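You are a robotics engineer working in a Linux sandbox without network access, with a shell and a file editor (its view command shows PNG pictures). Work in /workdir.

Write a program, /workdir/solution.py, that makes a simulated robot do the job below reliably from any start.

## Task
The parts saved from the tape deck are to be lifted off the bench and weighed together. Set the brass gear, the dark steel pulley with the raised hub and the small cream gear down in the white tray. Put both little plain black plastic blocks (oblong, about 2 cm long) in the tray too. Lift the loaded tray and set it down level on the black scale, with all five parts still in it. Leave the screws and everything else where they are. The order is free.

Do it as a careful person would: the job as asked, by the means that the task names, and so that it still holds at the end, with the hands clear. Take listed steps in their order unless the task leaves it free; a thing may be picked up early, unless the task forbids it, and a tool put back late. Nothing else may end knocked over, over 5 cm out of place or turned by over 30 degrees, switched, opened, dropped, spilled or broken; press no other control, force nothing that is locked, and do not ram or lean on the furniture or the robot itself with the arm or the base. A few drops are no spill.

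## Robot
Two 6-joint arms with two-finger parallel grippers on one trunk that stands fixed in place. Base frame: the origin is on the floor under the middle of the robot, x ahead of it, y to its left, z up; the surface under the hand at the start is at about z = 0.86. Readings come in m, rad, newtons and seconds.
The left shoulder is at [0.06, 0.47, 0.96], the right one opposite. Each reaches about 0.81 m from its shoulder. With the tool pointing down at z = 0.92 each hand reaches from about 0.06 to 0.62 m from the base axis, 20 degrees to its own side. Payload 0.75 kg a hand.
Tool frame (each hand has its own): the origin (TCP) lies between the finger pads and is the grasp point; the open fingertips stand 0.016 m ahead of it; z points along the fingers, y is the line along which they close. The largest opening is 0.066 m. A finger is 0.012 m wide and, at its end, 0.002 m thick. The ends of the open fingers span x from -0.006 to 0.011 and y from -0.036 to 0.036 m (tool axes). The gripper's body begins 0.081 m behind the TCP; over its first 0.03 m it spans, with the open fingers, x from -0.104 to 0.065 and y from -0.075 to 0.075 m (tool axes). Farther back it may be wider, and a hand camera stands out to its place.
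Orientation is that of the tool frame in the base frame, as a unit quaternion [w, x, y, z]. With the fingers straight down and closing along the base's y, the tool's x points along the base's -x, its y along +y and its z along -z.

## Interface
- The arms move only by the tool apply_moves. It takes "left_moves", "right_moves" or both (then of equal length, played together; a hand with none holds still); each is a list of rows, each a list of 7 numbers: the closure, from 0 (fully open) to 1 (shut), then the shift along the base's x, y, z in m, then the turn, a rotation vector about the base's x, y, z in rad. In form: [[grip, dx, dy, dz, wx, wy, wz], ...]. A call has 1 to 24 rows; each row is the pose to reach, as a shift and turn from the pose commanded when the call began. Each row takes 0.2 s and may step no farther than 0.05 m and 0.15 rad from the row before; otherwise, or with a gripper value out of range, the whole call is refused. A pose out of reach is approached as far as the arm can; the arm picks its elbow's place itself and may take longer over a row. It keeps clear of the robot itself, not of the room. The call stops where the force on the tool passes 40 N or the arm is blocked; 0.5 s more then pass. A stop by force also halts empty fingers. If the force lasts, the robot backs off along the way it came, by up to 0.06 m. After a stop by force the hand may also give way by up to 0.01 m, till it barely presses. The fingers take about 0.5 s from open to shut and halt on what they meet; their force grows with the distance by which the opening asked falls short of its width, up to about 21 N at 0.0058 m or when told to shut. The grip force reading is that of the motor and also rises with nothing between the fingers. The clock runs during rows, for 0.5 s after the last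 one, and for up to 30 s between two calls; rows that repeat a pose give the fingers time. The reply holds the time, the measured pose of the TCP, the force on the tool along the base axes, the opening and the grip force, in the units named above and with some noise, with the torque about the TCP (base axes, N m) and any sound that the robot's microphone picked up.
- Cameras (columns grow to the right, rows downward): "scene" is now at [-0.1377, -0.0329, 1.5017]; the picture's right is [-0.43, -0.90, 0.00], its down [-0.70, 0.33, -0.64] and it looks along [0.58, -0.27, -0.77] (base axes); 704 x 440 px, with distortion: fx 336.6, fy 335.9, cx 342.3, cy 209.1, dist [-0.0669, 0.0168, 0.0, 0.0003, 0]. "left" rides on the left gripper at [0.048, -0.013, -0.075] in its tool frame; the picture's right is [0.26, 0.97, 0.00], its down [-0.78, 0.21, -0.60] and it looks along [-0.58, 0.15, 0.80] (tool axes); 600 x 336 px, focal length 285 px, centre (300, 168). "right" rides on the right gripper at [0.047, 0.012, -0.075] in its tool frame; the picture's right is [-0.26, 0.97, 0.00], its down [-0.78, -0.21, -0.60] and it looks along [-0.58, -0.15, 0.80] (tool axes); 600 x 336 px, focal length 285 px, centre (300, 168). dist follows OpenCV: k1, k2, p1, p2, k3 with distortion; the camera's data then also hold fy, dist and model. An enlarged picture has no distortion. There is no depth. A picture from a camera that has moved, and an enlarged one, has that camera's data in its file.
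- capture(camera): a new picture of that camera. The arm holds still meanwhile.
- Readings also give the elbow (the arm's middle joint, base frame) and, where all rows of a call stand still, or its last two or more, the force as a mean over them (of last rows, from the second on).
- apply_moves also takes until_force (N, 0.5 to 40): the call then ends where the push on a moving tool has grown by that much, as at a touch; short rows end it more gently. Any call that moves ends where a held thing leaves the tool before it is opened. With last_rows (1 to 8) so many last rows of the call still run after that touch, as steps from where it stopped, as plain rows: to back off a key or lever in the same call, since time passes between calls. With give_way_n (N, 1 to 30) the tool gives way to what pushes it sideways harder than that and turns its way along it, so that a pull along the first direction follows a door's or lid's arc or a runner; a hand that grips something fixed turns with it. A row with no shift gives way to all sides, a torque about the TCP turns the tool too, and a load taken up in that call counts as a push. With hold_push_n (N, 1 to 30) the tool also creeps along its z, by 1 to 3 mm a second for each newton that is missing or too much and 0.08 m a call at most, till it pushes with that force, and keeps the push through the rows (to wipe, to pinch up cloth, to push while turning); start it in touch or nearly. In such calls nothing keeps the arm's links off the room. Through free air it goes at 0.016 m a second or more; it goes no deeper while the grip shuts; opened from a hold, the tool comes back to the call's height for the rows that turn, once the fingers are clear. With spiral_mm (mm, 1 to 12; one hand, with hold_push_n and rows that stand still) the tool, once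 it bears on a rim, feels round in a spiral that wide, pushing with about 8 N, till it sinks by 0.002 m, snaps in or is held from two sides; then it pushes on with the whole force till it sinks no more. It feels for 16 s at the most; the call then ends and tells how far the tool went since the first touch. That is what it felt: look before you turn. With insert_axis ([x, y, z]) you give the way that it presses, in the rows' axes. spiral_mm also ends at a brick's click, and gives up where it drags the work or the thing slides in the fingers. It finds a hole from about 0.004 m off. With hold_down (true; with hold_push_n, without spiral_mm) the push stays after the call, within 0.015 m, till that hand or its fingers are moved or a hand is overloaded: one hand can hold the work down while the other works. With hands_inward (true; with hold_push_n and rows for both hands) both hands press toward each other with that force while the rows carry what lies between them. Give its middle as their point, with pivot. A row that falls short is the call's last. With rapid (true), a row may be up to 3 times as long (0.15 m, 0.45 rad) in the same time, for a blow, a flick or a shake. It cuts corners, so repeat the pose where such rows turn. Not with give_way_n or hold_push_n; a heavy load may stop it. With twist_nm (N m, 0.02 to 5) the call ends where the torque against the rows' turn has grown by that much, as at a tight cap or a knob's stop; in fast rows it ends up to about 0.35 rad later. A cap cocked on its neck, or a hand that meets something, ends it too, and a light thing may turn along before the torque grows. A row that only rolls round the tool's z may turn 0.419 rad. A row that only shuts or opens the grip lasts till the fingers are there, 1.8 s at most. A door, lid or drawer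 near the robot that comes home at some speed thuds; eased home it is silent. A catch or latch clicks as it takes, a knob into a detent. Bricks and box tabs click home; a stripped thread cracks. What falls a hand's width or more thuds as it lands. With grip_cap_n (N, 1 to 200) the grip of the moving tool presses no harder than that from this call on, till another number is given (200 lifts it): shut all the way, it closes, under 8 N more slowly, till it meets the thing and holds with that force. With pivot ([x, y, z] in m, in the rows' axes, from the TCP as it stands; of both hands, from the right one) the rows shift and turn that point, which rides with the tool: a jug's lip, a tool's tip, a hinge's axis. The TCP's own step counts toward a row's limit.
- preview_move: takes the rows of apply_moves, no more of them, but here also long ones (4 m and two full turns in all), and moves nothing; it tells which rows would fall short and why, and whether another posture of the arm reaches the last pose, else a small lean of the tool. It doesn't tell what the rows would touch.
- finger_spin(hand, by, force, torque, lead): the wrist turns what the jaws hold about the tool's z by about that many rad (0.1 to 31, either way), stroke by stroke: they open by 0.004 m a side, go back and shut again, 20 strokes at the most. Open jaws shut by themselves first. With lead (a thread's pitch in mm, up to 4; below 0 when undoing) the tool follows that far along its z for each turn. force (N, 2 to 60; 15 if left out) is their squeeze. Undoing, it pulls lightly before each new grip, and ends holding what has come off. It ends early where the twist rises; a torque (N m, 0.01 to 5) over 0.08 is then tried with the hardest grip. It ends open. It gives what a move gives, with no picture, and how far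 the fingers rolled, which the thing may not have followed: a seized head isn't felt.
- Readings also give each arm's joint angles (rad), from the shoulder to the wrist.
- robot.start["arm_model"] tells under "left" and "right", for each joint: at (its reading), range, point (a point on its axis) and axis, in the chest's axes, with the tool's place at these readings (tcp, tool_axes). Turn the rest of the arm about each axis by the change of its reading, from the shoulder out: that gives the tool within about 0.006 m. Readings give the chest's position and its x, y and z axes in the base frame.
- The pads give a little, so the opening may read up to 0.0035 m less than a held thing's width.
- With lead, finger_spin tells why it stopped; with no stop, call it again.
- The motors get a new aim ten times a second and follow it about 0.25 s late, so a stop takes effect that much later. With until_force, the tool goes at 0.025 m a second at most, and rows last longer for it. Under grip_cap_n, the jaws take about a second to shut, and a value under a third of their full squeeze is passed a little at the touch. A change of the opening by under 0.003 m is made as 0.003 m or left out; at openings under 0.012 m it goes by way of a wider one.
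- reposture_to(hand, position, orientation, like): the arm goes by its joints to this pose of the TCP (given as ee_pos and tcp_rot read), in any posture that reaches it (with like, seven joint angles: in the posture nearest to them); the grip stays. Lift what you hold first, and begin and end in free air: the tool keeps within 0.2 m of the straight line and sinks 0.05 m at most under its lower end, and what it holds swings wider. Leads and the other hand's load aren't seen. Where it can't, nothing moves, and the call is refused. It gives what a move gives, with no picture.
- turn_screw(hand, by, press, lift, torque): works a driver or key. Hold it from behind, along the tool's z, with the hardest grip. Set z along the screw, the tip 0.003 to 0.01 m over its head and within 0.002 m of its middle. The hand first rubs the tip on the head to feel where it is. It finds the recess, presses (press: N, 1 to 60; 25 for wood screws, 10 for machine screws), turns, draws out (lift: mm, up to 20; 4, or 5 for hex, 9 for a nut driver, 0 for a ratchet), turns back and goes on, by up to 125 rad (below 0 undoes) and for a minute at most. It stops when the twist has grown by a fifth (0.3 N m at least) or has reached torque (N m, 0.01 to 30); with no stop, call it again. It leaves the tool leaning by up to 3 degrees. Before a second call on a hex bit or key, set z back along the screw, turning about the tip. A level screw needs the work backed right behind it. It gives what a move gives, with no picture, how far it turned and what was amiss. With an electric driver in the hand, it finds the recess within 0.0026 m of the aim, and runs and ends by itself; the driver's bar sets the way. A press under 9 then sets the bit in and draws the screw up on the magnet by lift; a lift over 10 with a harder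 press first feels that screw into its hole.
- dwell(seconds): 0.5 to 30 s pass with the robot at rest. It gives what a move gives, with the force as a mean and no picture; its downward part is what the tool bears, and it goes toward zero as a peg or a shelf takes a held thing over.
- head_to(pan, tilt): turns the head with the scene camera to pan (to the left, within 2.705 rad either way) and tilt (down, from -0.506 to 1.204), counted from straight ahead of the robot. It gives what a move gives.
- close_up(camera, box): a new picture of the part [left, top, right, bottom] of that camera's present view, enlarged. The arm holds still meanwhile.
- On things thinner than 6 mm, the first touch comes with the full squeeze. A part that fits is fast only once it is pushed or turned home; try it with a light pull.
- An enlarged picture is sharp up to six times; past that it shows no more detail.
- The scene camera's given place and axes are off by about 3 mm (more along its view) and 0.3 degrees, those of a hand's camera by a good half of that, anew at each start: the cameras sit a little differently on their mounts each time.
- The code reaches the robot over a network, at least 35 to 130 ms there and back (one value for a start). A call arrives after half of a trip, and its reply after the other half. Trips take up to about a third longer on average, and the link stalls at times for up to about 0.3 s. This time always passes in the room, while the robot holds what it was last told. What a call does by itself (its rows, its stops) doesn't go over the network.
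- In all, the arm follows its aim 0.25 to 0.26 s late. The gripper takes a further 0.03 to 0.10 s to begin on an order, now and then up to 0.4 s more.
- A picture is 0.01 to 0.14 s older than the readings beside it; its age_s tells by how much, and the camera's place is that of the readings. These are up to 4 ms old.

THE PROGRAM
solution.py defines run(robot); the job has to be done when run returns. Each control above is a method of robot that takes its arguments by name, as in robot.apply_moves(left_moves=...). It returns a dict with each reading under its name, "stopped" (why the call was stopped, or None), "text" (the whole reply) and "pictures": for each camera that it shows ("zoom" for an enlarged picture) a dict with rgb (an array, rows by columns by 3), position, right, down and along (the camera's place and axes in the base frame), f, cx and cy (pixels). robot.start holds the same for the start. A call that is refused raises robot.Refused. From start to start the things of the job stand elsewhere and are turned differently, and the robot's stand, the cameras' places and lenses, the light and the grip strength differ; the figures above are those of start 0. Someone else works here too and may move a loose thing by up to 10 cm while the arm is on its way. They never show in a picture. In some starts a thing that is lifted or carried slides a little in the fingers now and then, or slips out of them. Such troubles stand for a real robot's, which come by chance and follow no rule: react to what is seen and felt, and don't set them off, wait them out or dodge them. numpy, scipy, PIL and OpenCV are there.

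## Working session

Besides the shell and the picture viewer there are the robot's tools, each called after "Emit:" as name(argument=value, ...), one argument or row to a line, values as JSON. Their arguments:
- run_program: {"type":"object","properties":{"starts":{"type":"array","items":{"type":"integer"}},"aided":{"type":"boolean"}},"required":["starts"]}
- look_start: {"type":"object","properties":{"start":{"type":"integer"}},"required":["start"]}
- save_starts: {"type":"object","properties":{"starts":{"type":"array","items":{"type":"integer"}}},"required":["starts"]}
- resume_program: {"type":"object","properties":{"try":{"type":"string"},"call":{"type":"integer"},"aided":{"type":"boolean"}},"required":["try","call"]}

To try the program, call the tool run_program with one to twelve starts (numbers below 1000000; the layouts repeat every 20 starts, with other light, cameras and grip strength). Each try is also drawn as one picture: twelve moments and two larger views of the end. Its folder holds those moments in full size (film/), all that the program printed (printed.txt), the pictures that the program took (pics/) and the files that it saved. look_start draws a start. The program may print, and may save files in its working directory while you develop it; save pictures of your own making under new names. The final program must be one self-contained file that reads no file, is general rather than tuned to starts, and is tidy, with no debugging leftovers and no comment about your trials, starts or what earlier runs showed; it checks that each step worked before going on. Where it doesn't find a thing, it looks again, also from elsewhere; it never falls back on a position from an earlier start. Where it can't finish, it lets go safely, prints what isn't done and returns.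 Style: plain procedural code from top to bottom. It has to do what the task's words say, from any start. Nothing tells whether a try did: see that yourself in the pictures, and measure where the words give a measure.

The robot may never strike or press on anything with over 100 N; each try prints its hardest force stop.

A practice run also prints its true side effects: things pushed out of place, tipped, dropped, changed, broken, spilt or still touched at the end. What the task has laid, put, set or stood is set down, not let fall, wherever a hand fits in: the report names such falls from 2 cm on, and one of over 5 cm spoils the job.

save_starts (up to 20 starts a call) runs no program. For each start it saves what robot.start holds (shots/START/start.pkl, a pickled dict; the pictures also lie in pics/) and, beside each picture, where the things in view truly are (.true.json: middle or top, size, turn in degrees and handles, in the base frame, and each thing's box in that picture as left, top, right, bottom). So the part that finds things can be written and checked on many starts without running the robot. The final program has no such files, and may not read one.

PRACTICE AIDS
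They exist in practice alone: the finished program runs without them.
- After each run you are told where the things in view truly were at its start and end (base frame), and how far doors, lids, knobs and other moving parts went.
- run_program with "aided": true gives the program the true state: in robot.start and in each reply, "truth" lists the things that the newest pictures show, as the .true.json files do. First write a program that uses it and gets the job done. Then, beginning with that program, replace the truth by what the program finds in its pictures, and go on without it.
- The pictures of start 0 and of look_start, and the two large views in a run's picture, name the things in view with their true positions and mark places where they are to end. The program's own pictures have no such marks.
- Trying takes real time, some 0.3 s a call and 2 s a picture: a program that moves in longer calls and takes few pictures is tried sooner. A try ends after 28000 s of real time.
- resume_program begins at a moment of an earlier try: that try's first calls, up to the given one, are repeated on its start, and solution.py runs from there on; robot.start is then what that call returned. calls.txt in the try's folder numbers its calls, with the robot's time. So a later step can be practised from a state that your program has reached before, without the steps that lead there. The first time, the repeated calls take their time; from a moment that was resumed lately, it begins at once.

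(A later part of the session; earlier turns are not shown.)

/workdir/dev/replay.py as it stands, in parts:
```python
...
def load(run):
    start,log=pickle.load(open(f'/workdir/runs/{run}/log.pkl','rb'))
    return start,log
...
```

```bash
cd /workdir; sed -n 420,780p dev/sol.py
```

```text
    bulk = cv2.morphologyEx(bulk, cv2.MORPH_OPEN, disc(0.022))
    job["clutter"] = clutter
    job["bulk"] = cv2.dilate(bulk, np.ones((28, 9)), anchor=(4, 0)) > 0


def survey(job):
    """Find the tray, the scale and the parts, with both hands parked; whether tray and scale were seen."""
    tiles = look_over_bench(job)
    job["flat"] = top_view(tiles, MAP_Z)
    job["bench"] = bench_colour(job["flat"])
    trays, scales = find_large(job, "tray", job["flat"]), find_large(job, "scale", job["flat"])
    if trays and "scale" in job and outside(job["scale"], trays[0]["place"]) < 0.035:
        job["scale"] = look_again(job, job["scale"])
    elif trays and scales:
        scale = refine_large(look_at(job, scales[0]["place"], 0.2), scales[0], 0.025)
        job["scale"] = display_end(top_view(tiles, BENCH_Z + SCALE_HEIGHT), scale)
    else:
        return False
    tray = trays[0]
    tray["place"][2] += SCALE_HEIGHT * (outside(job["scale"], tray["place"]) < 0.035)
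    view = look_at(job, tray["place"], 0.16)
    job["tray"] = refine_large(view, tray, 0.03)
    note("tray", job["tray"]["place"], np.degrees(job["tray"]["yaw"]), job["tray"]["edge"], view=view, thing=job["tray"])
    job["loaded"], job["loose"] = find_loaded(view, job["tray"]), []
    map_marks(job)
    find_loose(job, tiles, job["flat"])
    return True


def look_again(job, last):
    """The tray or the scale as it stands now, seen past a hand: the same dict if it has not moved."""
    view = look_at(job, last["place"], 0.22)
    flat = top_view([view], last["place"][2] + SLABS[last["kind"]][0][4])
    tries = [refine_large(view, last, reach) for reach in (0.01, 0.025)]
    for found in find_large(job, last["kind"], flat):
        if distance(found["place"], last["place"]) < 0.13:
            place = np.append(found["place"][:2], last["place"][2])
            turned = last["yaw"] + wrap(found["yaw"] - last["yaw"], np.pi)
            tries += [refine_large(view, dict(last, place=place, yaw=yaw), 0.025) for yaw in (last["yaw"], turned)]
    best, still = max(tries, key=lambda thing: thing["edge"]), refine_large(view, last, 0.004)
    note("again", last["kind"], apart(best, last) * 1000, best["edge"], still["edge"], view=view, thing=best)
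    moved = apart(best, last) > 0.012 and (best["edge"] > still["edge"] + 0.06 or still["edge"] < 0.2)
    return best if moved else last


# ---------------------------------------------------------------- the arms

def tool_axes(pose):
    angles = pose[..., 3:] * [1, -1, 1]
    return Rotation.from_euler("ZYX", angles).as_matrix() * [-1, 1, -1]


def fingertip(pitch):
    """The point between the fingertips, in the tool frame; leaning, it is at their lower corner."""
    return np.array([0.003 + 0.008 * np.clip(pitch, 0, 0.6), 0.0, 0.016])


def tcp_of(pose):
    return pose[:3] - tool_axes(pose) @ fingertip(pose[4])


def bearing(hand, points):
    return np.arctan2(points[..., 1] - SHOULDER[hand][1], points[..., 0] - SHOULDER[hand][0])


def raised(pose, height):
    return pose + [0, 0, height, 0, 0, 0]


def wrist_from_shoulder(hand, pose):
    return pose[..., :3] - TIP_TO_WRIST * tool_axes(pose)[..., 2] - SHOULDER[hand]


def swung(hand, pose, height):
    """A pose once the shoulder alone has raised it by a height."""
    axis = np.cross(wrist_from_shoulder(hand, pose), UP)
    swing = Rotation.from_rotvec(axis * height / np.cross(axis, pose[:3] - SHOULDER[hand])[2]).as_matrix()
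    return pose_of(hand, SHOULDER[hand] + swing @ (tcp_of(pose) - SHOULDER[hand]), swing @ tool_axes(pose))


def posture(job, hand):
    """The tool's place and axes as read, and how they change with each joint's angle."""
    now, model = job["now"], job["model"][hand]
    position = np.array(now[hand + "_ee_pos"])
    axes = Rotation.from_quat(np.roll(now[hand + "_tcp_rot"], -1)).as_matrix()
    rotation, shift, columns = np.array(now["chest axes"]).T, np.array(now["chest position"]), []
    for at, point, axis, angle in zip(model["at"], np.array(model["point"]), np.array(model["axis"]),
                                      now[hand + "_joint angles"]):
        if axis.any():
            columns.append(np.append(np.cross(rotation @ axis, position - rotation @ point - shift), rotation @ axis))
            joint = Rotation.from_rotvec(axis * (angle - at)).as_matrix()
            rotation, shift = rotation @ joint, shift + rotation @ (point - joint @ point)
    return {"tcp": position, "axes": axes, "jacobian": np.transpose(columns)}


def true_tool(read, offsets):
    """The tool's place and axes once the joints' offsets are allowed for."""
    error = read["jacobian"] @ offsets
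    return read["tcp"] + error[:3], Rotation.from_rotvec(error[3:]).as_matrix() @ read["axes"]


def pose_of(hand, tcp, axes):
    heading, pitch, roll = Rotation.from_matrix(axes * [-1, 1, -1]).as_euler("ZYX") * [1, -1, 1]
    tip = tcp + axes @ fingertip(pitch)
    outward = bearing(hand, tip)
    return np.append(tip, [outward + wrap(heading - outward), pitch, roll])


def hand_pose(job, hand):
    return pose_of(hand, *true_tool(posture(job, hand), job["offsets"][hand]))


def send(job, hand, rows, **options):
    """Play rows of shifts and turns at the hand's present opening; whether they ran to their end."""
    rows = [[float(1 - job["gap"][hand] / WIDEST), *map(float, row)] for row in rows]
    job["now"] = job["robot"].apply_moves(**{hand + "_moves": rows}, **options)
    return job["now"]["stopped"] is None


def move(job, hand, goal, step=0.04):
    """One call that goes straight from where the hand is to a pose."""
    start = hand_pose(job, hand)
    way = goal - start
    count = int(np.clip(np.ceil(max(np.linalg.norm(way[:3]) / step, np.abs(way[3:]).sum() / (3 * step))), 1, 24))
    return send(job, hand, [np.append(tcp_of(pose) - tcp_of(start),
                                      Rotation.from_matrix(tool_axes(pose) @ tool_axes(start).T).as_rotvec())
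                            for pose in np.linspace(start, goal, count + 1)[1:]])


def travel(job, hand, goal, leg=0.5, step=0.04):
    """Go straight to a pose in legs, each of which makes good the sag of the one before."""
    start = hand_pose(job, hand)
    way = goal - start
    count = int(np.ceil(max(np.linalg.norm(way[:3]) / leg, np.abs(way[3:]).sum() / (4.5 * leg), 1)))
    return all(move(job, hand, pose, step) for pose in np.linspace(start, goal, count + 1)[1:])


def near(pose, goal, tolerance):
    error = np.abs(pose - goal)
    return error[:3].max() < tolerance and error[3:].max() < 10 * tolerance


def settle(job, hand, goal, tolerance):
    """Close in on a pose until the readings agree with it."""
    for _ in range(5):
        if near(hand_pose(job, hand), goal, tolerance) or not move(job, hand, goal, 0.02):
            break


def set_gap(job, hand, gap, force=200):
    job["gap"][hand] = np.clip(gap, 0, WIDEST)
    send(job, hand, np.zeros((2, 6)), grip_cap_n=force)


def finger_gap(job, hand):
    return job["now"][hand + "_finger_gap"]


def holding(job, hand):
    """Whether the fingers press on something that keeps them from closing as far as they were told to."""
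    return finger_gap(job, hand) > job["gap"][hand] + 0.0008 and job["now"][hand + "_gripper_force"] > 1.5


def above(hand, pose):
    """A pose at transit height from which the hand comes down to a pose, drawn in to be in reach."""
    high = np.append(pose[:2], [BENCH_Z + TRANSIT, *pose[3:]])
    wrist = wrist_from_shoulder(hand, high)
    spare = np.sqrt((WRIST_REACH - 0.01) ** 2 - wrist[2] ** 2) / np.linalg.norm(wrist[:2]) - 1
    high[:2] += wrist[:2] * min(spare, 0)
    return high


def approach(job, hand, pose, gap):
    """Open the fingers to a gap and come to hover over a pose; whether the hand got there."""
    job["gap"][hand] = gap
    hover = swung(hand, pose, HOVER)
    if travel(job, hand, above(hand, hover)) and travel(job, hand, hover, 0.05, 0.02):
        settle(job, hand, hover, 0.004)
    return near(hand_pose(job, hand), hover, 0.012)


def nod(job, hand, height):
    """Raise or lower the hand from the shoulder alone; gives how far it has risen.

    Friction holds the other joints still, so the fingers do not skid on what they touch."""
    before, swing = hand_pose(job, hand)[2], posture(job, hand)["jacobian"][:, 1]
    send(job, hand, np.linspace(0, swing * height / swing[2], int(abs(height) / 0.006) + 2)[1:])
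    return hand_pose(job, hand)[2] - before


def rise(job, hand, height):
    """Lift the hand off what it rests on."""
    for slack in (0.01, 0.003, 0.003, 0.003):
        if height > 0.003:
            height -= nod(job, hand, height + slack)


def line_up(job, hand, pose):
    """At its present height, bring the hand onto the arc by which the shoulder lowers it to a pose."""
    for _ in range(5):
        now = hand_pose(job, hand)
        start = swung(hand, pose, max(now[2] - pose[2], CLEAR))
        if near(now, start, 0.0025) or not move(job, hand, start, 0.01):
            break


def lower(job, hand, pose, beyond):
    """Bring the hand down to a pose, and at most so far beyond it, to rest lightly on what it meets.

    It has met something when it falls behind its command although the shoulder was under way."""
    line_up(job, hand, pose)
    start, height = job["now"][hand + "_joint angles"][1], hand_pose(job, hand)[2] - pose[2]
    slack, behind = 0.045, 0.0
    while height + beyond > 0.001 and slack > 0 and behind < (0.004 if height < 0.005 else 0.012):
        under_way = job["now"][hand + "_joint angles"][1] - start > 0.004
        step = min(np.clip(height + 0.001, 0.003, 0.01), height + beyond)
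        sunk = -nod(job, hand, -step)
        height -= sunk
        if job["now"]["stopped"]:
            return hand_pose(job, hand)
        if under_way:
            behind = 0.0 if sunk > 0.0015 else behind + step - sunk
        else:
            slack -= step - sunk
    for relief in (behind + 0.002, 0.003, 0.003):
        if nod(job, hand, relief) > 0.0005:
            break
    return hand_pose(job, hand)


def park(job, hand):
    """Rise clear of the bench, then go out of the scene camera's way."""
    pose = hand_pose(job, hand)
    if pose[2] < BENCH_Z + TRANSIT - 0.02:
        rise(job, hand, 0.02)
        travel(job, hand, raised(above(hand, pose), 0.01), step=0.025)
    for _ in range(3):
        if travel(job, hand, PARKED[hand]):
            break


# ---------------------------------------------------------------- the hand cameras

def hand_picture(job, hand):
    return dict(job["robot"].capture(camera=hand)["pictures"][hand], read=posture(job, hand))


def in_tool(picture):
    """A hand's picture with its camera placed in the tool frame."""
    read = picture["read"]
    right, down, along = (read["axes"].T @ camera_axes(picture)).T
    return dict(picture, position=(picture["position"] - read["tcp"]) @ read["axes"],
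                right=right, down=down, along=along)


def corrected(picture, offsets, mount):
    """A hand's picture with its camera placed where it truly is."""
    local, (tcp, axes) = in_tool(picture), true_tool(picture["read"], offsets)
    right, down, along = (axes @ camera_axes(local)).T
    return dict(picture, position=tcp + axes @ (local["position"] + mount), right=right, down=down, along=along)


def hand_view(job, hand):
    return corrected(hand_picture(job, hand), job["offsets"][hand], job["mount"][hand])


def measure_mount(hand, pictures):
    """How far a hand's camera sits from its given place, judged by the open fingertips."""
    view = in_tool(pictures[0])
    corners = FINGERTIPS * [1, 1 if hand == "right" else -1, 1]
    starts, ends = corners[:, :-1].reshape(-1, 3), corners[:, 1:].reshape(-1, 3)
    points = np.linspace(starts, ends, 10)[1:-1].reshape(-1, 3)
    normals = normals_of(np.tile(project(view, ends) - project(view, starts), (8, 1)))
    images = [np.log(channels(picture["rgb"])[0] + 6) for picture in pictures]
    mount = np.zeros(3)
    for reach in (0.006, 0.001):
        tries = mount + reach * grid(*[np.linspace(-1, 1, 19)] * 3)
        pixels = project(view, points - tries[:, None])
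        edge = np.mean([np.tanh(np.abs(contrast(image, pixels, normals, 1.2)) / 1.5) for image in images], (0, 2))
        mount = tries[np.argmax(edge - 500 * (tries ** 2).sum(axis=1))]
    return mount


def whiteness(rgb):
    """About 1 on the tray, -1 on the bench and 0 on dark things."""
    red, _, blue = channels(rgb) + 3
    return cv2.GaussianBlur(np.float32((red > 55) * (1.0 * (blue > 0.68 * red) - (blue < 0.6 * red))), (0, 0), 0.8)


def rim_matches(view, image, corners, span):
    """Points of the tray's rim, and the pixels and normals of the edges found near them."""
    points, normals = silhouette(view, corners, 200)
    far = ((project(view, points - 0.001 * UP) - project(view, points)) * normals).sum(axis=1) < 0
    points, normals = points[far], normals[far]
    pixels = project(view, points) + np.arange(-span, span + 0.1, 0.25)[:, None, None] * normals
    drop = -contrast(image, pixels, normals, 1.2)
    good = drop.max(axis=0) > 1.1
    return points[good], pixels[drop.argmax(axis=0), np.arange(len(points))][good], normals[good]


def measure_offsets(pictures, mount, tray):
    """The joints' offsets that lay the tray's rim onto its edges, and how many points then fit."""
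    images, corners, offsets = [whiteness(picture["rgb"]) for picture in pictures], solid(tray), np.zeros(6)

    def misses(offsets):
        return np.concatenate([((project(corrected(picture, offsets, mount), points) - pixels) * normals).sum(axis=1)
                               for picture, (points, pixels, normals) in zip(pictures, matches)])

    for span in (40, 28, 16, 8, 4, 4):
        matches = [rim_matches(corrected(picture, offsets, mount), image, corners, span)
                   for picture, image in zip(pictures, images)]
        offsets = least_squares(lambda x: np.append(misses(x), x / [0.01, 0.01, 0.01, 0.03, 0.03, 0.04]),
                                offsets, loss="soft_l1", x_scale=0.01).x
    return offsets, int((np.abs(misses(offsets)) < 1.5).sum())


def calibrate(job, hand):
    """Look at the tray from two sides to learn where the hand and its camera truly are.

    Gives whether the hand may go on; after three looks in vain it has to trust its readings."""
    if job["looks_left"][hand] == 0:
        return True
    job["looks_left"][hand] -= 1
    job["gap"][hand] = WIDEST
    tray, pictures = job["tray"], []
    for side in (-0.4, 0.4):
        heading = bearing(hand, tray["place"]) + side
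        poses = np.array([[*(tray["place"] - turn(heading)[:, 0] * (0.06 + 0.25 * pitch) + UP * 0.1),
                           heading, pitch, 0] for pitch in PITCHES])
        pose = above(hand, poses[np.argmax(np.append(in_reach(hand, poses)[:-1], True))])
        travel(job, hand, pose)
        settle(job, hand, pose, 0.008)
        pictures.append(hand_picture(job, hand))
    park(job, hand)
    if look_again(job, tray) is not tray:
        return False
    mount = measure_mount(hand, pictures)
    offsets, count = measure_offsets(pictures, mount, tray)
    note("calib", hand, np.degrees(offsets), mount * 1000, count)
    if count < 80:
        return False
    job["offsets"][hand], job["mount"][hand], job["looks_left"][hand] = offsets, mount, 0
    return True


def search_by_hand(job):
    """Look over the bench from close by, with each hand's camera, for parts not yet found."""
    for hand, side in (("left", 1), ("right", -1)):
        if job["loose"] or not calibrate(job, hand):
            return
        job["gap"][hand] = WIDEST
        for x, y, heading in ((0.20, 0.28, 0.0), (0.20, 0.08, 0.0), (0.36, 0.08, 0.0), (0.46, 0.12, -1.57)):
            if job["loose"] or not travel(job, hand, above(hand, np.array([x, side * y, 0, side * heading, 0, 0]))):
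                break
            view = hand_view(job, hand)
            find_loose(job, [view], top_view([view], MAP_Z))
            note("search", hand, len(job["loose"]), view=view)
        park(job, hand)


def sight(job, hand, part):
```

```bash
cd /workdir; sed -n 780,1110p dev/sol.py; cat dev/wrap.py
```

```text
def sight(job, hand, part):
    """A part as the hand's camera sees it near its known place, or None."""
    view = hand_view(job, hand)
    shape = dict(part, kind="block body") if part["kind"] == "block" else part
    seen = fit(view, warmth(view["rgb"]) + orangeness(view["rgb"]), shape, 0.009)
    note("sight", part["kind"], (seen["place"] - part["place"]) * 1000, seen["edge"], view=view, thing=seen)
    return dict(seen, kind=part["kind"]) if seen["edge"] > 0.3 else None


# ---------------------------------------------------------------- planning

def in_reach(hand, poses):
    wrist = wrist_from_shoulder(hand, raised(poses, 0.01))
    return (np.linalg.norm(wrist, axis=1) < WRIST_REACH) & (np.abs(poses[:, 3] - bearing(hand, poses)) < WRIST_SWING)


def obstacles(job, skip):
    """Maps of the distance to the nearest low thing and to the nearest tall one."""
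    points = map_points(MAP_Z)
    low = job["clutter"] | (np.abs(outside(job["tray"], points) + 0.001) < 0.0015) & (skip is not job["tray"])
    for thing in job["loose"] + job["loaded"] + [job["scale"]] * int(job["tray"]["place"][2] < MAP_Z):
        if thing is not skip:
            low |= outside(thing, points) < 0.001
    return room_from(low), room_from(job["bulk"])


def crowding(maps, poses, gap):
    """The cost of how near the fingers, the hand and its camera come to other things."""
    points = [(0.003 + x * (0.005 + 0.3 * up), side * (gap / 2 + 0.001 + 0.3 * up), 0.016 - up)
              for x in (-1, 1) for side in (-1, 1) for up in (0.0, 0.012, 0.04, 0.07)]
    points += [(0.003, side * (gap / 2 - 0.006), 0.016) for side in (-1, 1)]
    points += [(x, y, -0.081) for x, y in ((0, -0.075), (0, 0.075), (-0.104, -0.03), (-0.104, 0.03))]
    points += [(0.065, y, -0.065) for y in (-0.03, 0.03)]
    points = poses[:, None, :3] + (np.array(points) - fingertip(0)) @ tool_axes(poses).transpose(0, 2, 1)
    room = np.min([np.hypot(map_value(layer, points), np.maximum(points[..., 2] - BENCH_Z - height, 0))
                   for layer, height in zip(maps, (0.018, 0.07))], axis=0)
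    return 3 * np.exp(-room / 0.005).sum(axis=1)


def strain(hand, poses):
    """The cost of the arm's posture; endless out of reach."""
    cost = 2 * poses[:, 4] + 0.15 * (poses[:, 3] - bearing(hand, poses)) ** 2
    return np.where(in_reach(hand, poses), cost, np.inf)


def grasps(part, hand, pitch):
    """Ways to take a part: pose, the width between the fingers, and the cost of a poor hold."""
    length, width = SLABS[part["kind"]][0][:2]
    outward = bearing(hand, part["place"])
    if length == width:
        ways = [(heading, width, 0.0) for heading in np.arange(-7, 8) * 0.25]
    else:
        ways = [(wrap(part["yaw"] + quarter * np.pi / 2 + skew - outward), length if quarter % 2 else width,
                 (4 * pitch ** 2 if quarter % 2 else 0.8) + 5 * abs(skew))
                for quarter in range(4) for skew in (-0.25, 0, 0.25)]
    return [(np.array([*part["place"], outward + heading, pitch, 0]), across, cost) for heading, across, cost in ways]


def spots_in_tray(job, part):
    """Places on the tray's floor, with their costs: the load is balanced and the walls' middles stay free."""
    tray = job["tray"]
    local = grid(np.linspace(-0.06, 0.06, 13), np.linspace(-0.036, 0.036, 9), [TRAY_FLOOR])
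    wishes = np.array({"pulley": [(0.048, 0.016)], "gear": [(-0.048, -0.016)], "pinion": [(0.0, 0.0)],
                       "block": [(0.045, -0.03), (-0.045, 0.03)]}[part["kind"]])
    spots = local @ turn(tray["yaw"]).T + tray["place"]
    cost = 30 * distance(local[:, None], wishes).min(axis=1)
    cost += 5 * ((np.abs(local[:, 0]) < 0.025) & (np.abs(local[:, 1]) > 0.02))
    return spots, cost + 20 * (spots[:, 0] < job["bench_edge"] + 0.025)


def spots_on_bench(job, maps, part, hand):
    """Free places from which the other hand can take a part on, with their costs."""
    shoulder = SHOULDER["left" if hand == "right" else "right"]
    spots = grid(np.arange(job["bench_edge"] + 0.05, 0.5, 0.015), np.arange(-0.2, 0.2, 0.015), [BENCH_Z])
    spots = spots[(outside(job["tray"], spots) > 0.03) & (distance(spots, shoulder) < 0.6)]
    cost = 8 + 15 * np.maximum(distance(spots, shoulder) - 0.54, 0) + 30 * (distance(part["place"], shoulder) < 0.61)
    return spots, cost + 40 * np.maximum(0.06 - np.minimum(*(map_value(layer, spots) for layer in maps)), 0)


def best_set_down(job, maps, part, hand, pitch):
    """The cheapest pose in which to set a part down, in the tray or else for the other hand."""
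    length = SLABS[part["kind"]][0][0]
    spots, costs = map(np.concatenate, zip(spots_in_tray(job, part), spots_on_bench(job, maps, part, hand)))
    costs += 20 * np.exp(-(map_value(maps[0], spots) - length / 2) / 0.004)
    index, swing = grid(np.arange(len(spots)), np.arange(-4, 5) * 0.35).T
    index = index.astype(int)
    poses = np.column_stack([spots[index], bearing(hand, spots[index]) + swing, 0 * swing + pitch, 0 * swing])
    costs = costs[index] + strain(hand, poses) + crowding(maps, poses, length + 0.01)
    return costs.min(), poses[costs.argmin()]


def plan_transfer(job, part):
    """The hand, the grasp, the width across it and the set-down pose for a part, or None."""
    maps, plans = obstacles(job, part), []
    for hand in SHOULDER:
        for pitch in PITCHES:
            ways = grasps(part, hand, pitch)
            costs = [cost + strain(hand, pose[None])[0] + crowding(maps, pose[None], width + 0.02)[0]
                     + 2 * sum(abs(wrap(pose[3] - old[3], np.pi)) < 0.2 for old in failed_grasps(job, part))
                     for pose, width, cost in ways]
            if np.isfinite(min(costs)):
                grasp, width, _ = ways[np.argmin(costs)]
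                cost, goal = best_set_down(job, maps, part, hand, pitch)
                plans.append((min(costs) + cost, hand, grasp, width, goal))
    plans = [plan for plan in plans if plan[0] < 36]
    note("plan", part["kind"], *["%s%.1f:%.1f" % (p[1][0], p[2][4], p[0]) for p in plans])
    return min(plans, key=lambda plan: plan[0])[1:] if plans else None


def spot_on_scale(scale):
    """The middle of the scale's plate, clear of the display and the button."""
    return scale["place"] + turn(scale["yaw"]) @ [0.012, 0, SCALE_HEIGHT]


def on_scale(job):
    tray, scale = job["tray"], job["scale"]
    return (distance(tray["place"], spot_on_scale(scale)) < 0.022
            and abs(wrap(tray["yaw"] - scale["yaw"] - np.pi / 2, np.pi)) < 0.3)


def plan_weighing(job, hand):
    """The poses in which a hand takes the tray by a wall's middle and sets it on the scale, or None."""
    tray, scale, maps, plans = job["tray"], job["scale"], obstacles(job, job["tray"]), []
    for quarter, flip, end, pitch in grid(range(4), [0, np.pi], [-np.pi / 2, np.pi / 2], PITCHES):
        poses = []
        for place, yaw in ((tray["place"], tray["yaw"]), (spot_on_scale(scale), scale["yaw"] + end)):
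            along = yaw + quarter * np.pi / 2
            wall = place + turn(along) @ [0, 0.084 if quarter % 2 else 0.059, TRAY_FLOOR]
            outward = bearing(hand, wall)
            poses.append([*wall, outward + wrap(along + flip - outward), pitch, 0])
        poses = np.array(poses)
        cost = strain(hand, poses).sum() + crowding(maps, poses[:1], TRAY_GAP)[0] + 4 * pitch + 6 * (quarter % 2)
        cost += 0.5 * abs(poses[1, 3] - poses[0, 3]) + 30 * max(0.28 - distance(poses, SHOULDER[hand]).min(), 0)
        plans.append((cost, *poses))
    cost, grasp, goal = min(plans, key=lambda plan: plan[0])
    note("weigh", cost, grasp, goal)
    return (grasp, goal) if np.isfinite(cost) else None


def route(job, hand, goal, middle, radius):
    """A short way for a load at carrying height, over bare bench and clear of tall things.

    The load is a disc; its middle is given from the fingertips, in axes that turn with the heading."""
    start, tall, low, ways = hand_pose(job, hand), room_from(job["bulk"]), room_from(job["clutter"]), []
    farthest = distance([start, goal], SHOULDER[hand]).max()
    for share, dx, dy in grid([0.3, 0.5, 0.7], *[np.linspace(-0.12, 0.12, 13)] * 2):
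        via = start + share * (goal - start) + [dx, dy, 0, 0, 0, 0]
        path = np.vstack([np.linspace(start, via, 15), np.linspace(via, goal, 15)])
        path = path[:, :3] + turn(path[:, 3]) @ middle
        risk = 400 * np.maximum(radius - map_value(tall, path), 0) + (map_value(low, path) < 0.015)
        risk += 5 * (path[:, 0] < job["bench_edge"] + 0.025)
        cost = distance(path[1:], path[:-1]) @ (1 + risk[1:]) + 0.01 * np.hypot(dx, dy)
        ways.append((cost + (distance(via, SHOULDER[hand]) > farthest), via))
    return min(ways, key=lambda way: way[0])[1], goal


# ---------------------------------------------------------------- the steps

def carry(job, hand, goal, middle, radius):
    """Carry a load low over the bench to a pose; whether it got there in the fingers."""
    return all(travel(job, hand, pose, 0.06, 0.02) and holding(job, hand)
               for pose in route(job, hand, goal, middle, radius))


def set_down(job, hand, goal=None):
    """Lower what a hand holds until it stands, at a pose or else where it is, let go and park."""
    if holding(job, hand):
        if goal is None:
            goal = hand_pose(job, hand)
            goal[2] = BENCH_Z
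        down = lower(job, hand, goal, 0.01)
        note("set", (down - goal)[:3] * 1000, np.degrees((down - goal)[3:]))
    set_gap(job, hand, max(finger_gap(job, hand) + 0.011, 0.018))
    park(job, hand)


def pinch(job, hand, part, width):
    """Close on a part; whether it is held. A hard squeeze would shoot a light block away."""
    if part["kind"] == "block":
        for short in (0.004, 0.007):
            if not holding(job, hand):
                set_gap(job, hand, width - short, force=GENTLE)
    else:
        set_gap(job, hand, 0.0)
    note("gap", finger_gap(job, hand), width, job["now"][hand + "_gripper_force"])
    return holding(job, hand) and -0.007 < finger_gap(job, hand) - width < 0.005


def pick(job, hand, part, grasp, width):
    """Take a part off the bench by its sides; whether it is in the fingers afterwards."""
    seen = sight(job, hand, part) if approach(job, hand, grasp, width + 0.022) else None
    for _ in range(3):
        if seen is None:
            break
        aim = np.array([*seen["place"], grasp[3] + seen["yaw"] - part["yaw"], *grasp[4:]])
        down = lower(job, hand, aim, 0.008)
        note("down", (down - aim)[:3] * 1000, np.degrees((down - aim)[3:]))
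        seen = None if job["now"]["stopped"] or down[2] > BENCH_Z + 0.016 else sight(job, hand, seen)
        if seen is not None and np.all(np.abs((seen["place"] - down[:3]) @ turn(down[3])) < [0.0035, 0.005, 0.0045]):
            if pinch(job, hand, part, width):
                rise(job, hand, HOVER)
                return holding(job, hand)
            set_gap(job, hand, width + 0.022)
            break
        rise(job, hand, CLEAR)
    return False


def transfer(job, part):
    """Bring a part from the bench into the tray, or to where the other hand can take it."""
    map_clutter(job)
    note("survey", *["%s %.3f %.3f," % (p["kind"], *p["place"][:2]) for p in job["loose"]], job=job)
    plan = plan_transfer(job, part)
    if plan is None:
        job["failed"].append(np.append(part["place"], np.zeros(3)))
        return
    hand, grasp, width, goal = plan
    if not calibrate(job, hand):
        return
    note("transfer", hand, grasp, goal)
    if not pick(job, hand, part, grasp, width):
        job["failed"].append(grasp)
    for _ in range(4):
        if not holding(job, hand):
            break
        if carry(job, hand, swung(hand, goal, HOVER), np.zeros(3), 0.045):
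            tray = look_again(job, job["tray"])
            if tray is job["tray"]:
                job["fetched"] += [part] * int(outside(tray, goal) < 0)
                set_down(job, hand, goal)
                return
            job["tray"], job["loaded"] = tray, [carried_along(other, job["tray"], tray) for other in job["loaded"]]
            goal = best_set_down(job, obstacles(job, part), part, hand, goal[4])[1]
    set_down(job, hand)


def take_tray(job, hand, grasp):
    """Pinch the tray's wall and lift the tray; whether it is in the fingers afterwards."""
    tray = job["tray"]
    if not approach(job, hand, grasp, TRAY_GAP) or look_again(job, tray) is not tray:
        return False
    note("hover", view=hand_view(job, hand), thing=job["tray"])
    down = lower(job, hand, raised(grasp, 0.0015), tray["place"][2] - BENCH_Z)
    note("down", (down - grasp)[:3] * 1000, np.degrees((down - grasp)[3:]))
    if down[2] > grasp[2] + 0.0065:
        return False
    set_gap(job, hand, 0.0)
    note("gap", finger_gap(job, hand))
    if not holding(job, hand) or finger_gap(job, hand) > 0.005:
        set_gap(job, hand, TRAY_GAP)
        return False
    rise(job, hand, CLEAR)
    settle(job, hand, raised(grasp, BENCH_Z + TRAY_LIFT - tray["place"][2]), 0.004)
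    return holding(job, hand)


def weigh(job):
    """Carry the tray, low and level, onto the scale, which stands on the right hand's side."""
    hand = "right"
    map_clutter(job)
    plan = plan_weighing(job, hand)
    if plan is None or not calibrate(job, hand):
        return
    grasp, goal = plan
    middle = (job["tray"]["place"] - grasp[:3]) @ turn(grasp[3])
    take_tray(job, hand, grasp)
    back, sure = hand_pose(job, hand), False
    for _ in range(4):
        if holding(job, hand) and carry(job, hand, swung(hand, goal, TRAY_LIFT - SCALE_HEIGHT), middle, 0.115):
            if sure or look_again(job, job["scale"]) is job["scale"]:
                set_down(job, hand, raised(goal, 0.0015))
                return
            carry(job, hand, back, middle, 0.115)
            scale = look_again(job, job["scale"])
            moved = carried_along({"place": goal[:3], "yaw": goal[3]}, job["scale"], scale)
            sure, job["scale"], goal = scale is job["scale"], scale, np.array([*moved["place"], moved["yaw"], *goal[4:]])
    set_down(job, hand)


def missing(job):
    return [kind for kind in WANTED for _ in range(WANTED[kind] - count_of(job["loaded"], kind))]


def work(job):
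    """Look, do the next step and look again, until the job is seen to be done; gives what is not."""
    for hand in SHOULDER:
        park(job, hand)
    aim_head(job, *HEAD_POSES[0])
    looks = weighings = 0
    for rounds_left in range(30, -1, -1):
        seen = survey(job)
        if rounds_left == 0:
            break
        if seen and missing(job) and looks in (1, 2):
            search_by_hand(job)
        if seen and job["loose"]:
            looks = 0
            transfer(job, min(job["loose"], key=lambda part: len(failed_grasps(job, part))))
        elif (not seen or missing(job)) and looks < len(HEAD_POSES):
            looks += 1
            aim_head(job, *HEAD_POSES[looks % len(HEAD_POSES)])
        elif seen and not on_scale(job) and weighings < 6:
            weighings += 1
            weigh(job)
        else:
            break
    if not seen:
        return ["the tray or the scale is not to be seen"]
    return (["a %s is not seen in the tray" % kind for kind in missing(job)]
            + ["the tray does not stand on the middle of the scale"] * (not on_scale(job)))


def run(robot):
    job = {"robot": robot, "now": robot.start, "model": robot.start["arm_model"], "fetched": [], "failed": [],
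           "gap": {hand: WIDEST for hand in SHOULDER}, "looks_left": {hand: 3 for hand in SHOULDER},
           "offsets": {hand: np.zeros(6) for hand in SHOULDER}, "mount": {hand: np.zeros(3) for hand in SHOULDER}}
    try:
        undone = work(job)
    except robot.Refused as refusal:
        undone = ["the robot refused a call (%s)" % refusal]
        for hand in SHOULDER:
            set_down(job, hand)
    print("Not done: " + "; ".join(undone) if undone else "The tray stands on the scale with all five parts in it.")


# ======================= development only =======================
import pickle as _pk, time as _tm, traceback as _tb
np.set_printoptions(suppress=True, precision=3, linewidth=200)
_LOG, _F, _N = [], [], [0]
def _fmt(a):
    if isinstance(a, (float, np.floating)): return '%.4g' % a
    if isinstance(a, np.ndarray): return str(np.round(a, 1 if np.abs(a).max() > 4 else 3))
    return str(a)
def note(tag, *a, view=None, thing=None, job=None):
    _F[0].write('[%d] %s %s\n' % (_N[0], tag, ' '.join(map(_fmt, a)))); _F[0].flush()
    if view is not None:
        im = view['rgb'][..., ::-1].copy()
        if thing is not None:
            for uv in project(view, silhouette(view, solid(thing), 40)[0]):
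                if np.abs(uv).max() < 2000: cv2.circle(im, tuple(np.int32(np.round(uv))), 1, (0, 255, 0), -1)
        cv2.putText(im, '%d %s' % (_N[0], tag), (4, 16), 0, 0.55, (255, 255, 0), 2)
        cv2.imwrite('v%03d_%s.jpg' % (_N[0], tag), im)
    if job is not None:
        im = job['flat'][..., ::-1].copy()
        im[job['clutter']] = im[job['clutter']] // 2 + np.uint8([120, 0, 0])
        im[job['bulk']] = im[job['bulk']] // 2 + np.uint8([0, 90, 0])
        for t in [job['tray'], job['scale']] + job['loose'] + job['loaded']:
            c = np.int32((solid(t)[:, 1::-1] - MAP_ORIGIN[::-1]) / CELL)
            cv2.polylines(im, [cv2.convexHull(c)], True, (0, 0, 255), 1)
        cv2.imwrite('m%03d.jpg' % _N[0], im[::-1, ::-1])
class _Spy:
    def __init__(s, r): s.r, s.start, s.Refused = r, r.start, r.Refused
    def __getattr__(s, name):
        def call(**k):
            o = getattr(s.r, name)(**k); _N[0] += 1
            _LOG.append((name, k, {a: ({c: {x: (cv2.imencode('.png', y)[1] if x == 'rgb' else y) for x, y in p.items()} for c, p in b.items()} if a == 'pictures' else b) for a, b in o.items()}))
            if o.get('stopped'): note('STOPPED', o['stopped'])
            return o
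        return call
_run = run
def run(robot):
    _F.append(open('notes.txt', 'w'))
    try: _run(_Spy(robot))
    except Exception: print(_tb.format_exc()[-900:])
    _pk.dump((robot.start, _LOG), open('log.pkl', 'wb'))
```

View /tmp/t.png

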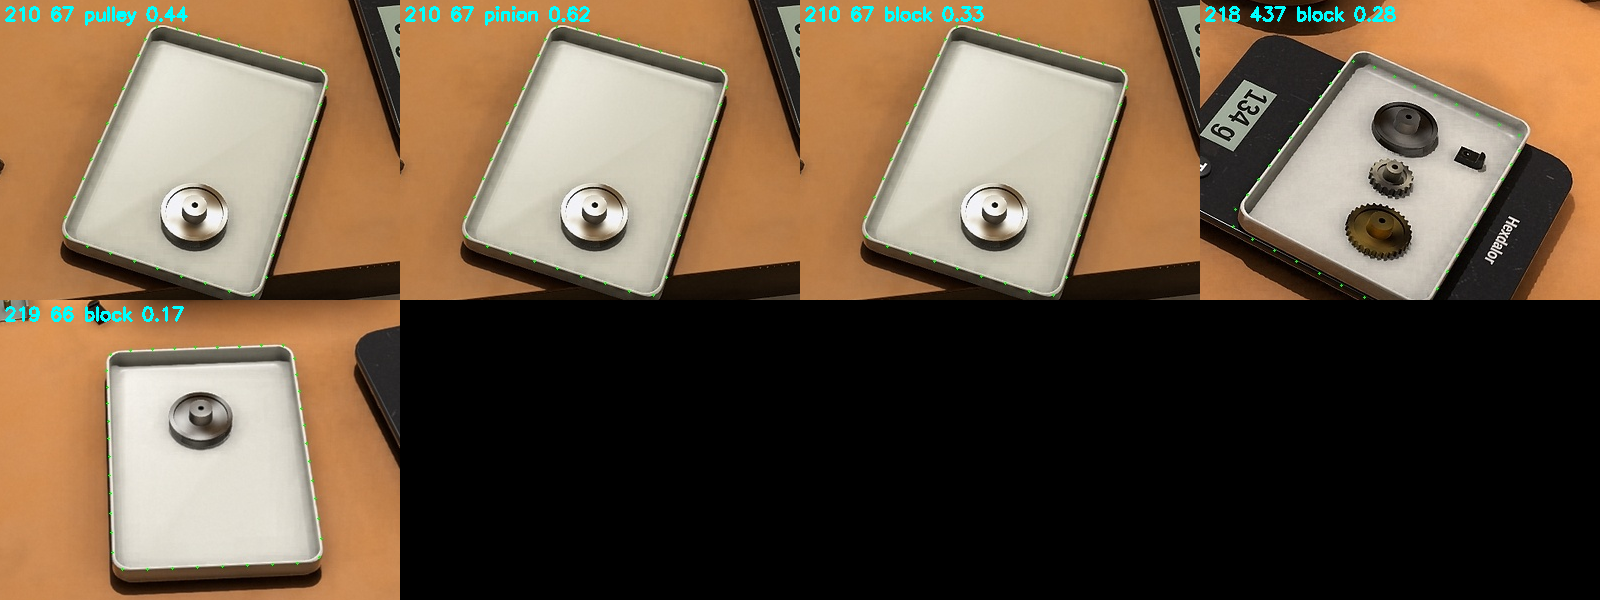

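```bash
cd /workdir; cat dev/replay.py; cat /tmp/ed.py; ls runs | tr '\n' ' '; ls dev; grep -n "tray" runs/009_start210/notes.txt | grep -v "in tray" | head -20
```

```text
import sys,pickle,os,cv2,numpy as np
def load(run):
    start,log=pickle.load(open(f'/workdir/runs/{run}/log.pkl','rb'))
    return start,log
def dec(o):
    o=dict(o)
    if 'pictures' in o: o['pictures']={c:dict(p,rgb=cv2.imdecode(p['rgb'],1)) for c,p in o['pictures'].items()}
    return o
class End(BaseException): pass
class Replay:
    class Refused(Exception): pass
    def __init__(s,run): s.start,s.log=load(run); s.i=0
    def __getattr__(s,name):
        def call(**k):
            if s.i>=len(s.log) or s.log[s.i][0]!=name: raise End(f'{s.i} {name}')
            s.i+=1; return dec(s.log[s.i-1][2])
        return call
if __name__=='__main__':
    os.makedirs('/tmp/rp',exist_ok=True); os.chdir('/tmp/rp'); os.system('rm -f /tmp/rp/*')
    g={}; exec(compile(open('/workdir/solution.py').read(),'solution.py','exec'),g)
    try: g['run'](Replay(sys.argv[1]))
    except End as e: print('end of log',e)
    print(open('notes.txt').read())
import re
P='/workdir/dev/sol.py'
S=open(P).read()
def rep(a,b,n=1):
    global S
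    assert S.count(a)>=1,a
    assert n==0 or S.count(a)==n,(a,S.count(a))
    S=S.replace(a,b)
def fn(name,new):
    """replace a whole top-level function"""
    global S
    m=re.search(r'^def %s\(.*?(?=^def |^# -----|\Z)'%name,S,re.S|re.M); assert m,name
    S=S[:m.start()]+(new.strip('\n')+'\n\n\n' if new.strip() else '')+S[m.end():]
def save(): open(P,'w').write(S.rstrip('\n')+'\n')
002_start0 003_start0 003_start21 003_start42 004_start0 005_start100 005_start101 005_start104 005_start105 005_start106 005_start108 005_start109 005_start113 005_start115 005_start116 006_start1 007_start1 008_start1 008_start2 008_start3 008_start7 009_start202 009_start210 009_start211 009_start212 009_start214 009_start217 009_start218 009_start219 010_start218 011_start219 012_start217 013_start218 014_start219 015_start211 015_start212 015_start218 015_start219 an.py
e1.py
e2.py
e3.py
ev.py
first.py
lib0.py
replay.py
sag.py
sights
sights.py
sol.py
sol_v1.py
stats.py
stress.py
tau.py
trace.py
vis.py
wrap.py
1:[12] tray [ 0.279 -0.104  0.86 ] 153.2 0.9718
18:[67] tray [ 0.279 -0.106  0.86 ] 153.3 0.9751
35:[118] tray [ 0.28 -0.11  0.86] 152.7 0.9747
50:[169] tray [ 0.277 -0.108  0.86 ] 153.3 0.9711
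65:[213] tray [ 0.273 -0.106  0.86 ] 153 0.9718
80:[257] tray [ 0.273 -0.106  0.86 ] 153 0.9728
94:[299] tray [ 0.344 -0.347  0.878] -0.4029 0.8619
```

```bash
cd /workdir; cat > dev/trays.py <<'EOF'
import sys,glob,re,os,pickle,numpy as np,cv2
sys.path.insert(0,'/workdir/dev')
from replay import load,dec
out=[]
for d in sorted(glob.glob('/workdir/runs/*')):
    if not os.path.exists(d+'/notes.txt') or not os.path.exists(d+'/log.pkl'): continue
    L=[l for l in open(d+'/notes.txt') if re.match(r'\[\d+\] tray ',l)]
    if not L: continue
    start,log=load(os.path.basename(d))
    for l in L:
        n=int(re.match(r'\[(\d+)\]',l).group(1))
        nums=[float(x) for x in re.findall(r'-?\d+\.?\d*(?:e-?\d+)?',l.split('tray')[1])]
        o=log[n-1][2]
        if 'pictures' not in o or 'zoom' not in o['pictures']: continue
        out.append(dict(run=os.path.basename(d),n=n,view=o['pictures']['zoom'],tray=dict(kind='tray',place=np.array(nums[:3]),yaw=np.radians(nums[3])),truth=o.get('truth')))
pickle.dump(out,open('/workdir/dev/trays.pkl','wb'))
print(len(out),sum(o['truth'] is not None for o in out))
t=[o for o in out if o['truth']][5]['truth']; print(str(t)[:900])
EOF
python3 dev/trays.py
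```

```text
149 149
[{'name': 'brass gear', 'centre': [0.31, 0.111, 0.866], 'size': [0.037, 0.037, 0.012], 'yaw': -105.0, 'tilt': 0, 'foot_top_z': [0.86, 0.872]}, {'name': 'drip tray', 'top': [0.315, -0.078, 0.863], 'size': [0.15, 0.1], 'yaw': 64.0}, {'name': 'drive pulley', 'centre': [0.331, 0.198, 0.867], 'size': [0.039, 0.039, 0.014], 'yaw': -48.0, 'tilt': 0, 'foot_top_z': [0.86, 0.874]}, {'name': 'nylon pinion', 'centre': [0.414, 0.158, 0.866], 'size': [0.026, 0.026, 0.013], 'yaw': -29.0, 'tilt': 0, 'foot_top_z': [0.86, 0.873]}, {'name': 'catch block', 'centre': [0.605, -0.127, 0.864], 'size': [0.017, 0.009, 0.008], 'yaw': 126.0, 'tilt': 0, 'foot_top_z': [0.86, 0.868]}, {'name': 'drip tray', 'centre': [0.315, -0.078, 0.868], 'size': [0.17, 0.12, 0.016], 'yaw': 64.0, 'tilt': 0, 'foot_top_z': [0.86, 0.876]}, {'name': 'catch block', 'centre': [0.423, 0.072, 0.864], 'size': [0.016, 0.012, 0.008], 'yaw': 33.
```

```bash
cd /workdir; cat > dev/evl.py <<'EOF'
import sys,pickle,numpy as np,cv2
g={'note':None}; exec(open('/workdir/dev/sol.py').read(),g)
D=pickle.load(open('/workdir/dev/trays.pkl','rb'))
K={'brass gear':'gear','drive pulley':'pulley','nylon pinion':'pinion','catch block':'block'}
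sc=[]
g['note']=lambda tag,*a,**k: sc.append(a) if tag=='in tray' else None
pos={};neg={};bad=[]
for o in D:
    view=dict(o['view'],rgb=cv2.imdecode(o['view']['rgb'],1))
    for k in ('position','right','down','along'): view[k]=np.array(view[k])
    tt=[t for t in o['truth'] if t['name']=='drip tray' and 'centre' in t]
    if not tt: continue
    T=dict(kind='tray',place=np.array(tt[0]['centre']),yaw=np.radians(tt[0]['yaw']))
    true=sorted(K[t['name']] for t in o['truth'] if t['name'] in K and g['outside'](T,np.array(t['centre']))<0)
    tray=o['tray']
    if len(sys.argv)>1: tray=g['refine_large'](view,tray,0.03)
    sc.clear()
    got=sorted(p['kind'] for p in g['find_loaded'](view,tray))
    left=list(true)
    for k,v in sc:
        if k in left: left.remove(k); pos.setdefault(k,[]).append((round(float(v),2),o['run'],o['n']))
        else: neg.setdefault(k,[]).append((round(float(v),2),o['run'],o['n']))
    if got!=true: print(o['run'],o['n'],true,got)
    if tray['place'][2]>0.87: print('  on scale',o['run'],np.round((tray['place']-T['place'])[:2]*1000),round(np.degrees(g['wrap'](tray['yaw']-T['yaw'],np.pi)),1), 'before',np.round((prev['place']-Tp['place'])[:2]*1000))
    prev,Tp=tray,T
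for k in pos: print(k,'pos',sorted(pos[k])[:3],'neg',sorted(neg[k])[-3:])
EOF
time python3 dev/evl.py
```

```text
007_start1 44 ['pulley'] []
007_start1 303 ['gear', 'pulley'] []
007_start1 338 ['gear', 'pulley'] []
007_start1 372 ['gear', 'pulley'] []
007_start1 406 ['gear', 'pulley'] []
008_start1 47 ['pulley'] []
008_start1 115 ['gear', 'pulley'] []
008_start1 158 ['gear', 'pinion', 'pulley'] []
008_start1 208 ['block', 'gear', 'pinion', 'pulley'] []
008_start1 262 ['block', 'block', 'gear', 'pinion', 'pulley'] []
008_start2 49 ['pulley'] []
008_start2 110 ['gear', 'pulley'] ['block', 'block', 'gear', 'pinion', 'pulley']
008_start2 154 ['gear', 'pinion', 'pulley'] ['pinion']
008_start2 218 ['block', 'gear', 'pinion', 'pulley'] []
008_start3 47 ['pulley'] []
008_start3 90 ['gear', 'pulley'] []
008_start3 133 ['gear', 'pinion', 'pulley'] []
008_start3 197 ['block', 'gear', 'pinion', 'pulley'] []
008_start3 243 ['block', 'block', 'gear', 'pinion', 'pulley'] []
008_start7 49 ['pulley'] []
008_start7 98 ['gear', 'pulley'] []
008_start7 186 ['gear', 'pinion', 'pulley'] []
008_start7 247 ['block', 'gear', 'pinion', 'pulley'] []
008_start7 294 ['block', 'block', 'gear', 'pinion', 'pulley'] []
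  on scale 009_start202 [-4.  6.] 0.2 before [3. 2.]
009_start210 67 ['pulley'] ['block', 'pinion']
009_start210 118 ['gear', 'pulley'] ['block', 'gear', 'pinion']
009_start210 169 ['gear', 'pinion', 'pulley'] ['block', 'gear', 'pinion', 'pulley']
009_start210 213 ['block', 'gear', 'pinion', 'pulley'] ['block', 'block', 'gear', 'pinion', 'pulley']
  on scale 009_start210 [ 0. -1.] 0.6 before [-2. -1.]
  on scale 009_start211 [-1.  4.] -0.1 before [0. 3.]
  on scale 009_start212 [-4.  7.] 0.5 before [-5.  5.]
  on scale 009_start214 [2. 1.] 0.0 before [0. 2.]
  on scale 009_start217 [5. 3.] -0.3 before [5. 4.]
  on scale 009_start218 [-9.  6.] 0.4 before [-1. -2.]
  on scale 009_start219 [ 2. -4.] 0.3 before [ 2. -4.]
pulley pos [(0.0, '007_start1', 44), (0.0, '007_start1', 303), (0.0, '007_start1', 338)] neg [(0.08, '015_start212', 408), (0.09, '008_start1', 12), (0.09, '008_start1', 26)]
gear pos [(0.0, '007_start1', 303), (0.0, '007_start1', 338), (0.0, '007_start1', 372)] neg [(0.06, '009_start211', 65), (0.06, '009_start217', 65), (0.08, '009_start214', 80)]
pinion pos [(0.0, '008_start1', 158), (0.0, '008_start1', 208), (0.0, '008_start1', 262)] neg [(0.57, '008_start2', 110), (0.62, '009_start210', 67), (0.63, '009_start210', 118)]
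block pos [(0.0, '008_start1', 208), (0.0, '008_start1', 262), (0.0, '008_start1', 262)] neg [(0.33, '009_start210', 67), (0.34, '009_start210', 118), (0.73, '008_start2', 110)]
real	2m23.807s
user	2m13.482s
sys	0m3.821s
```

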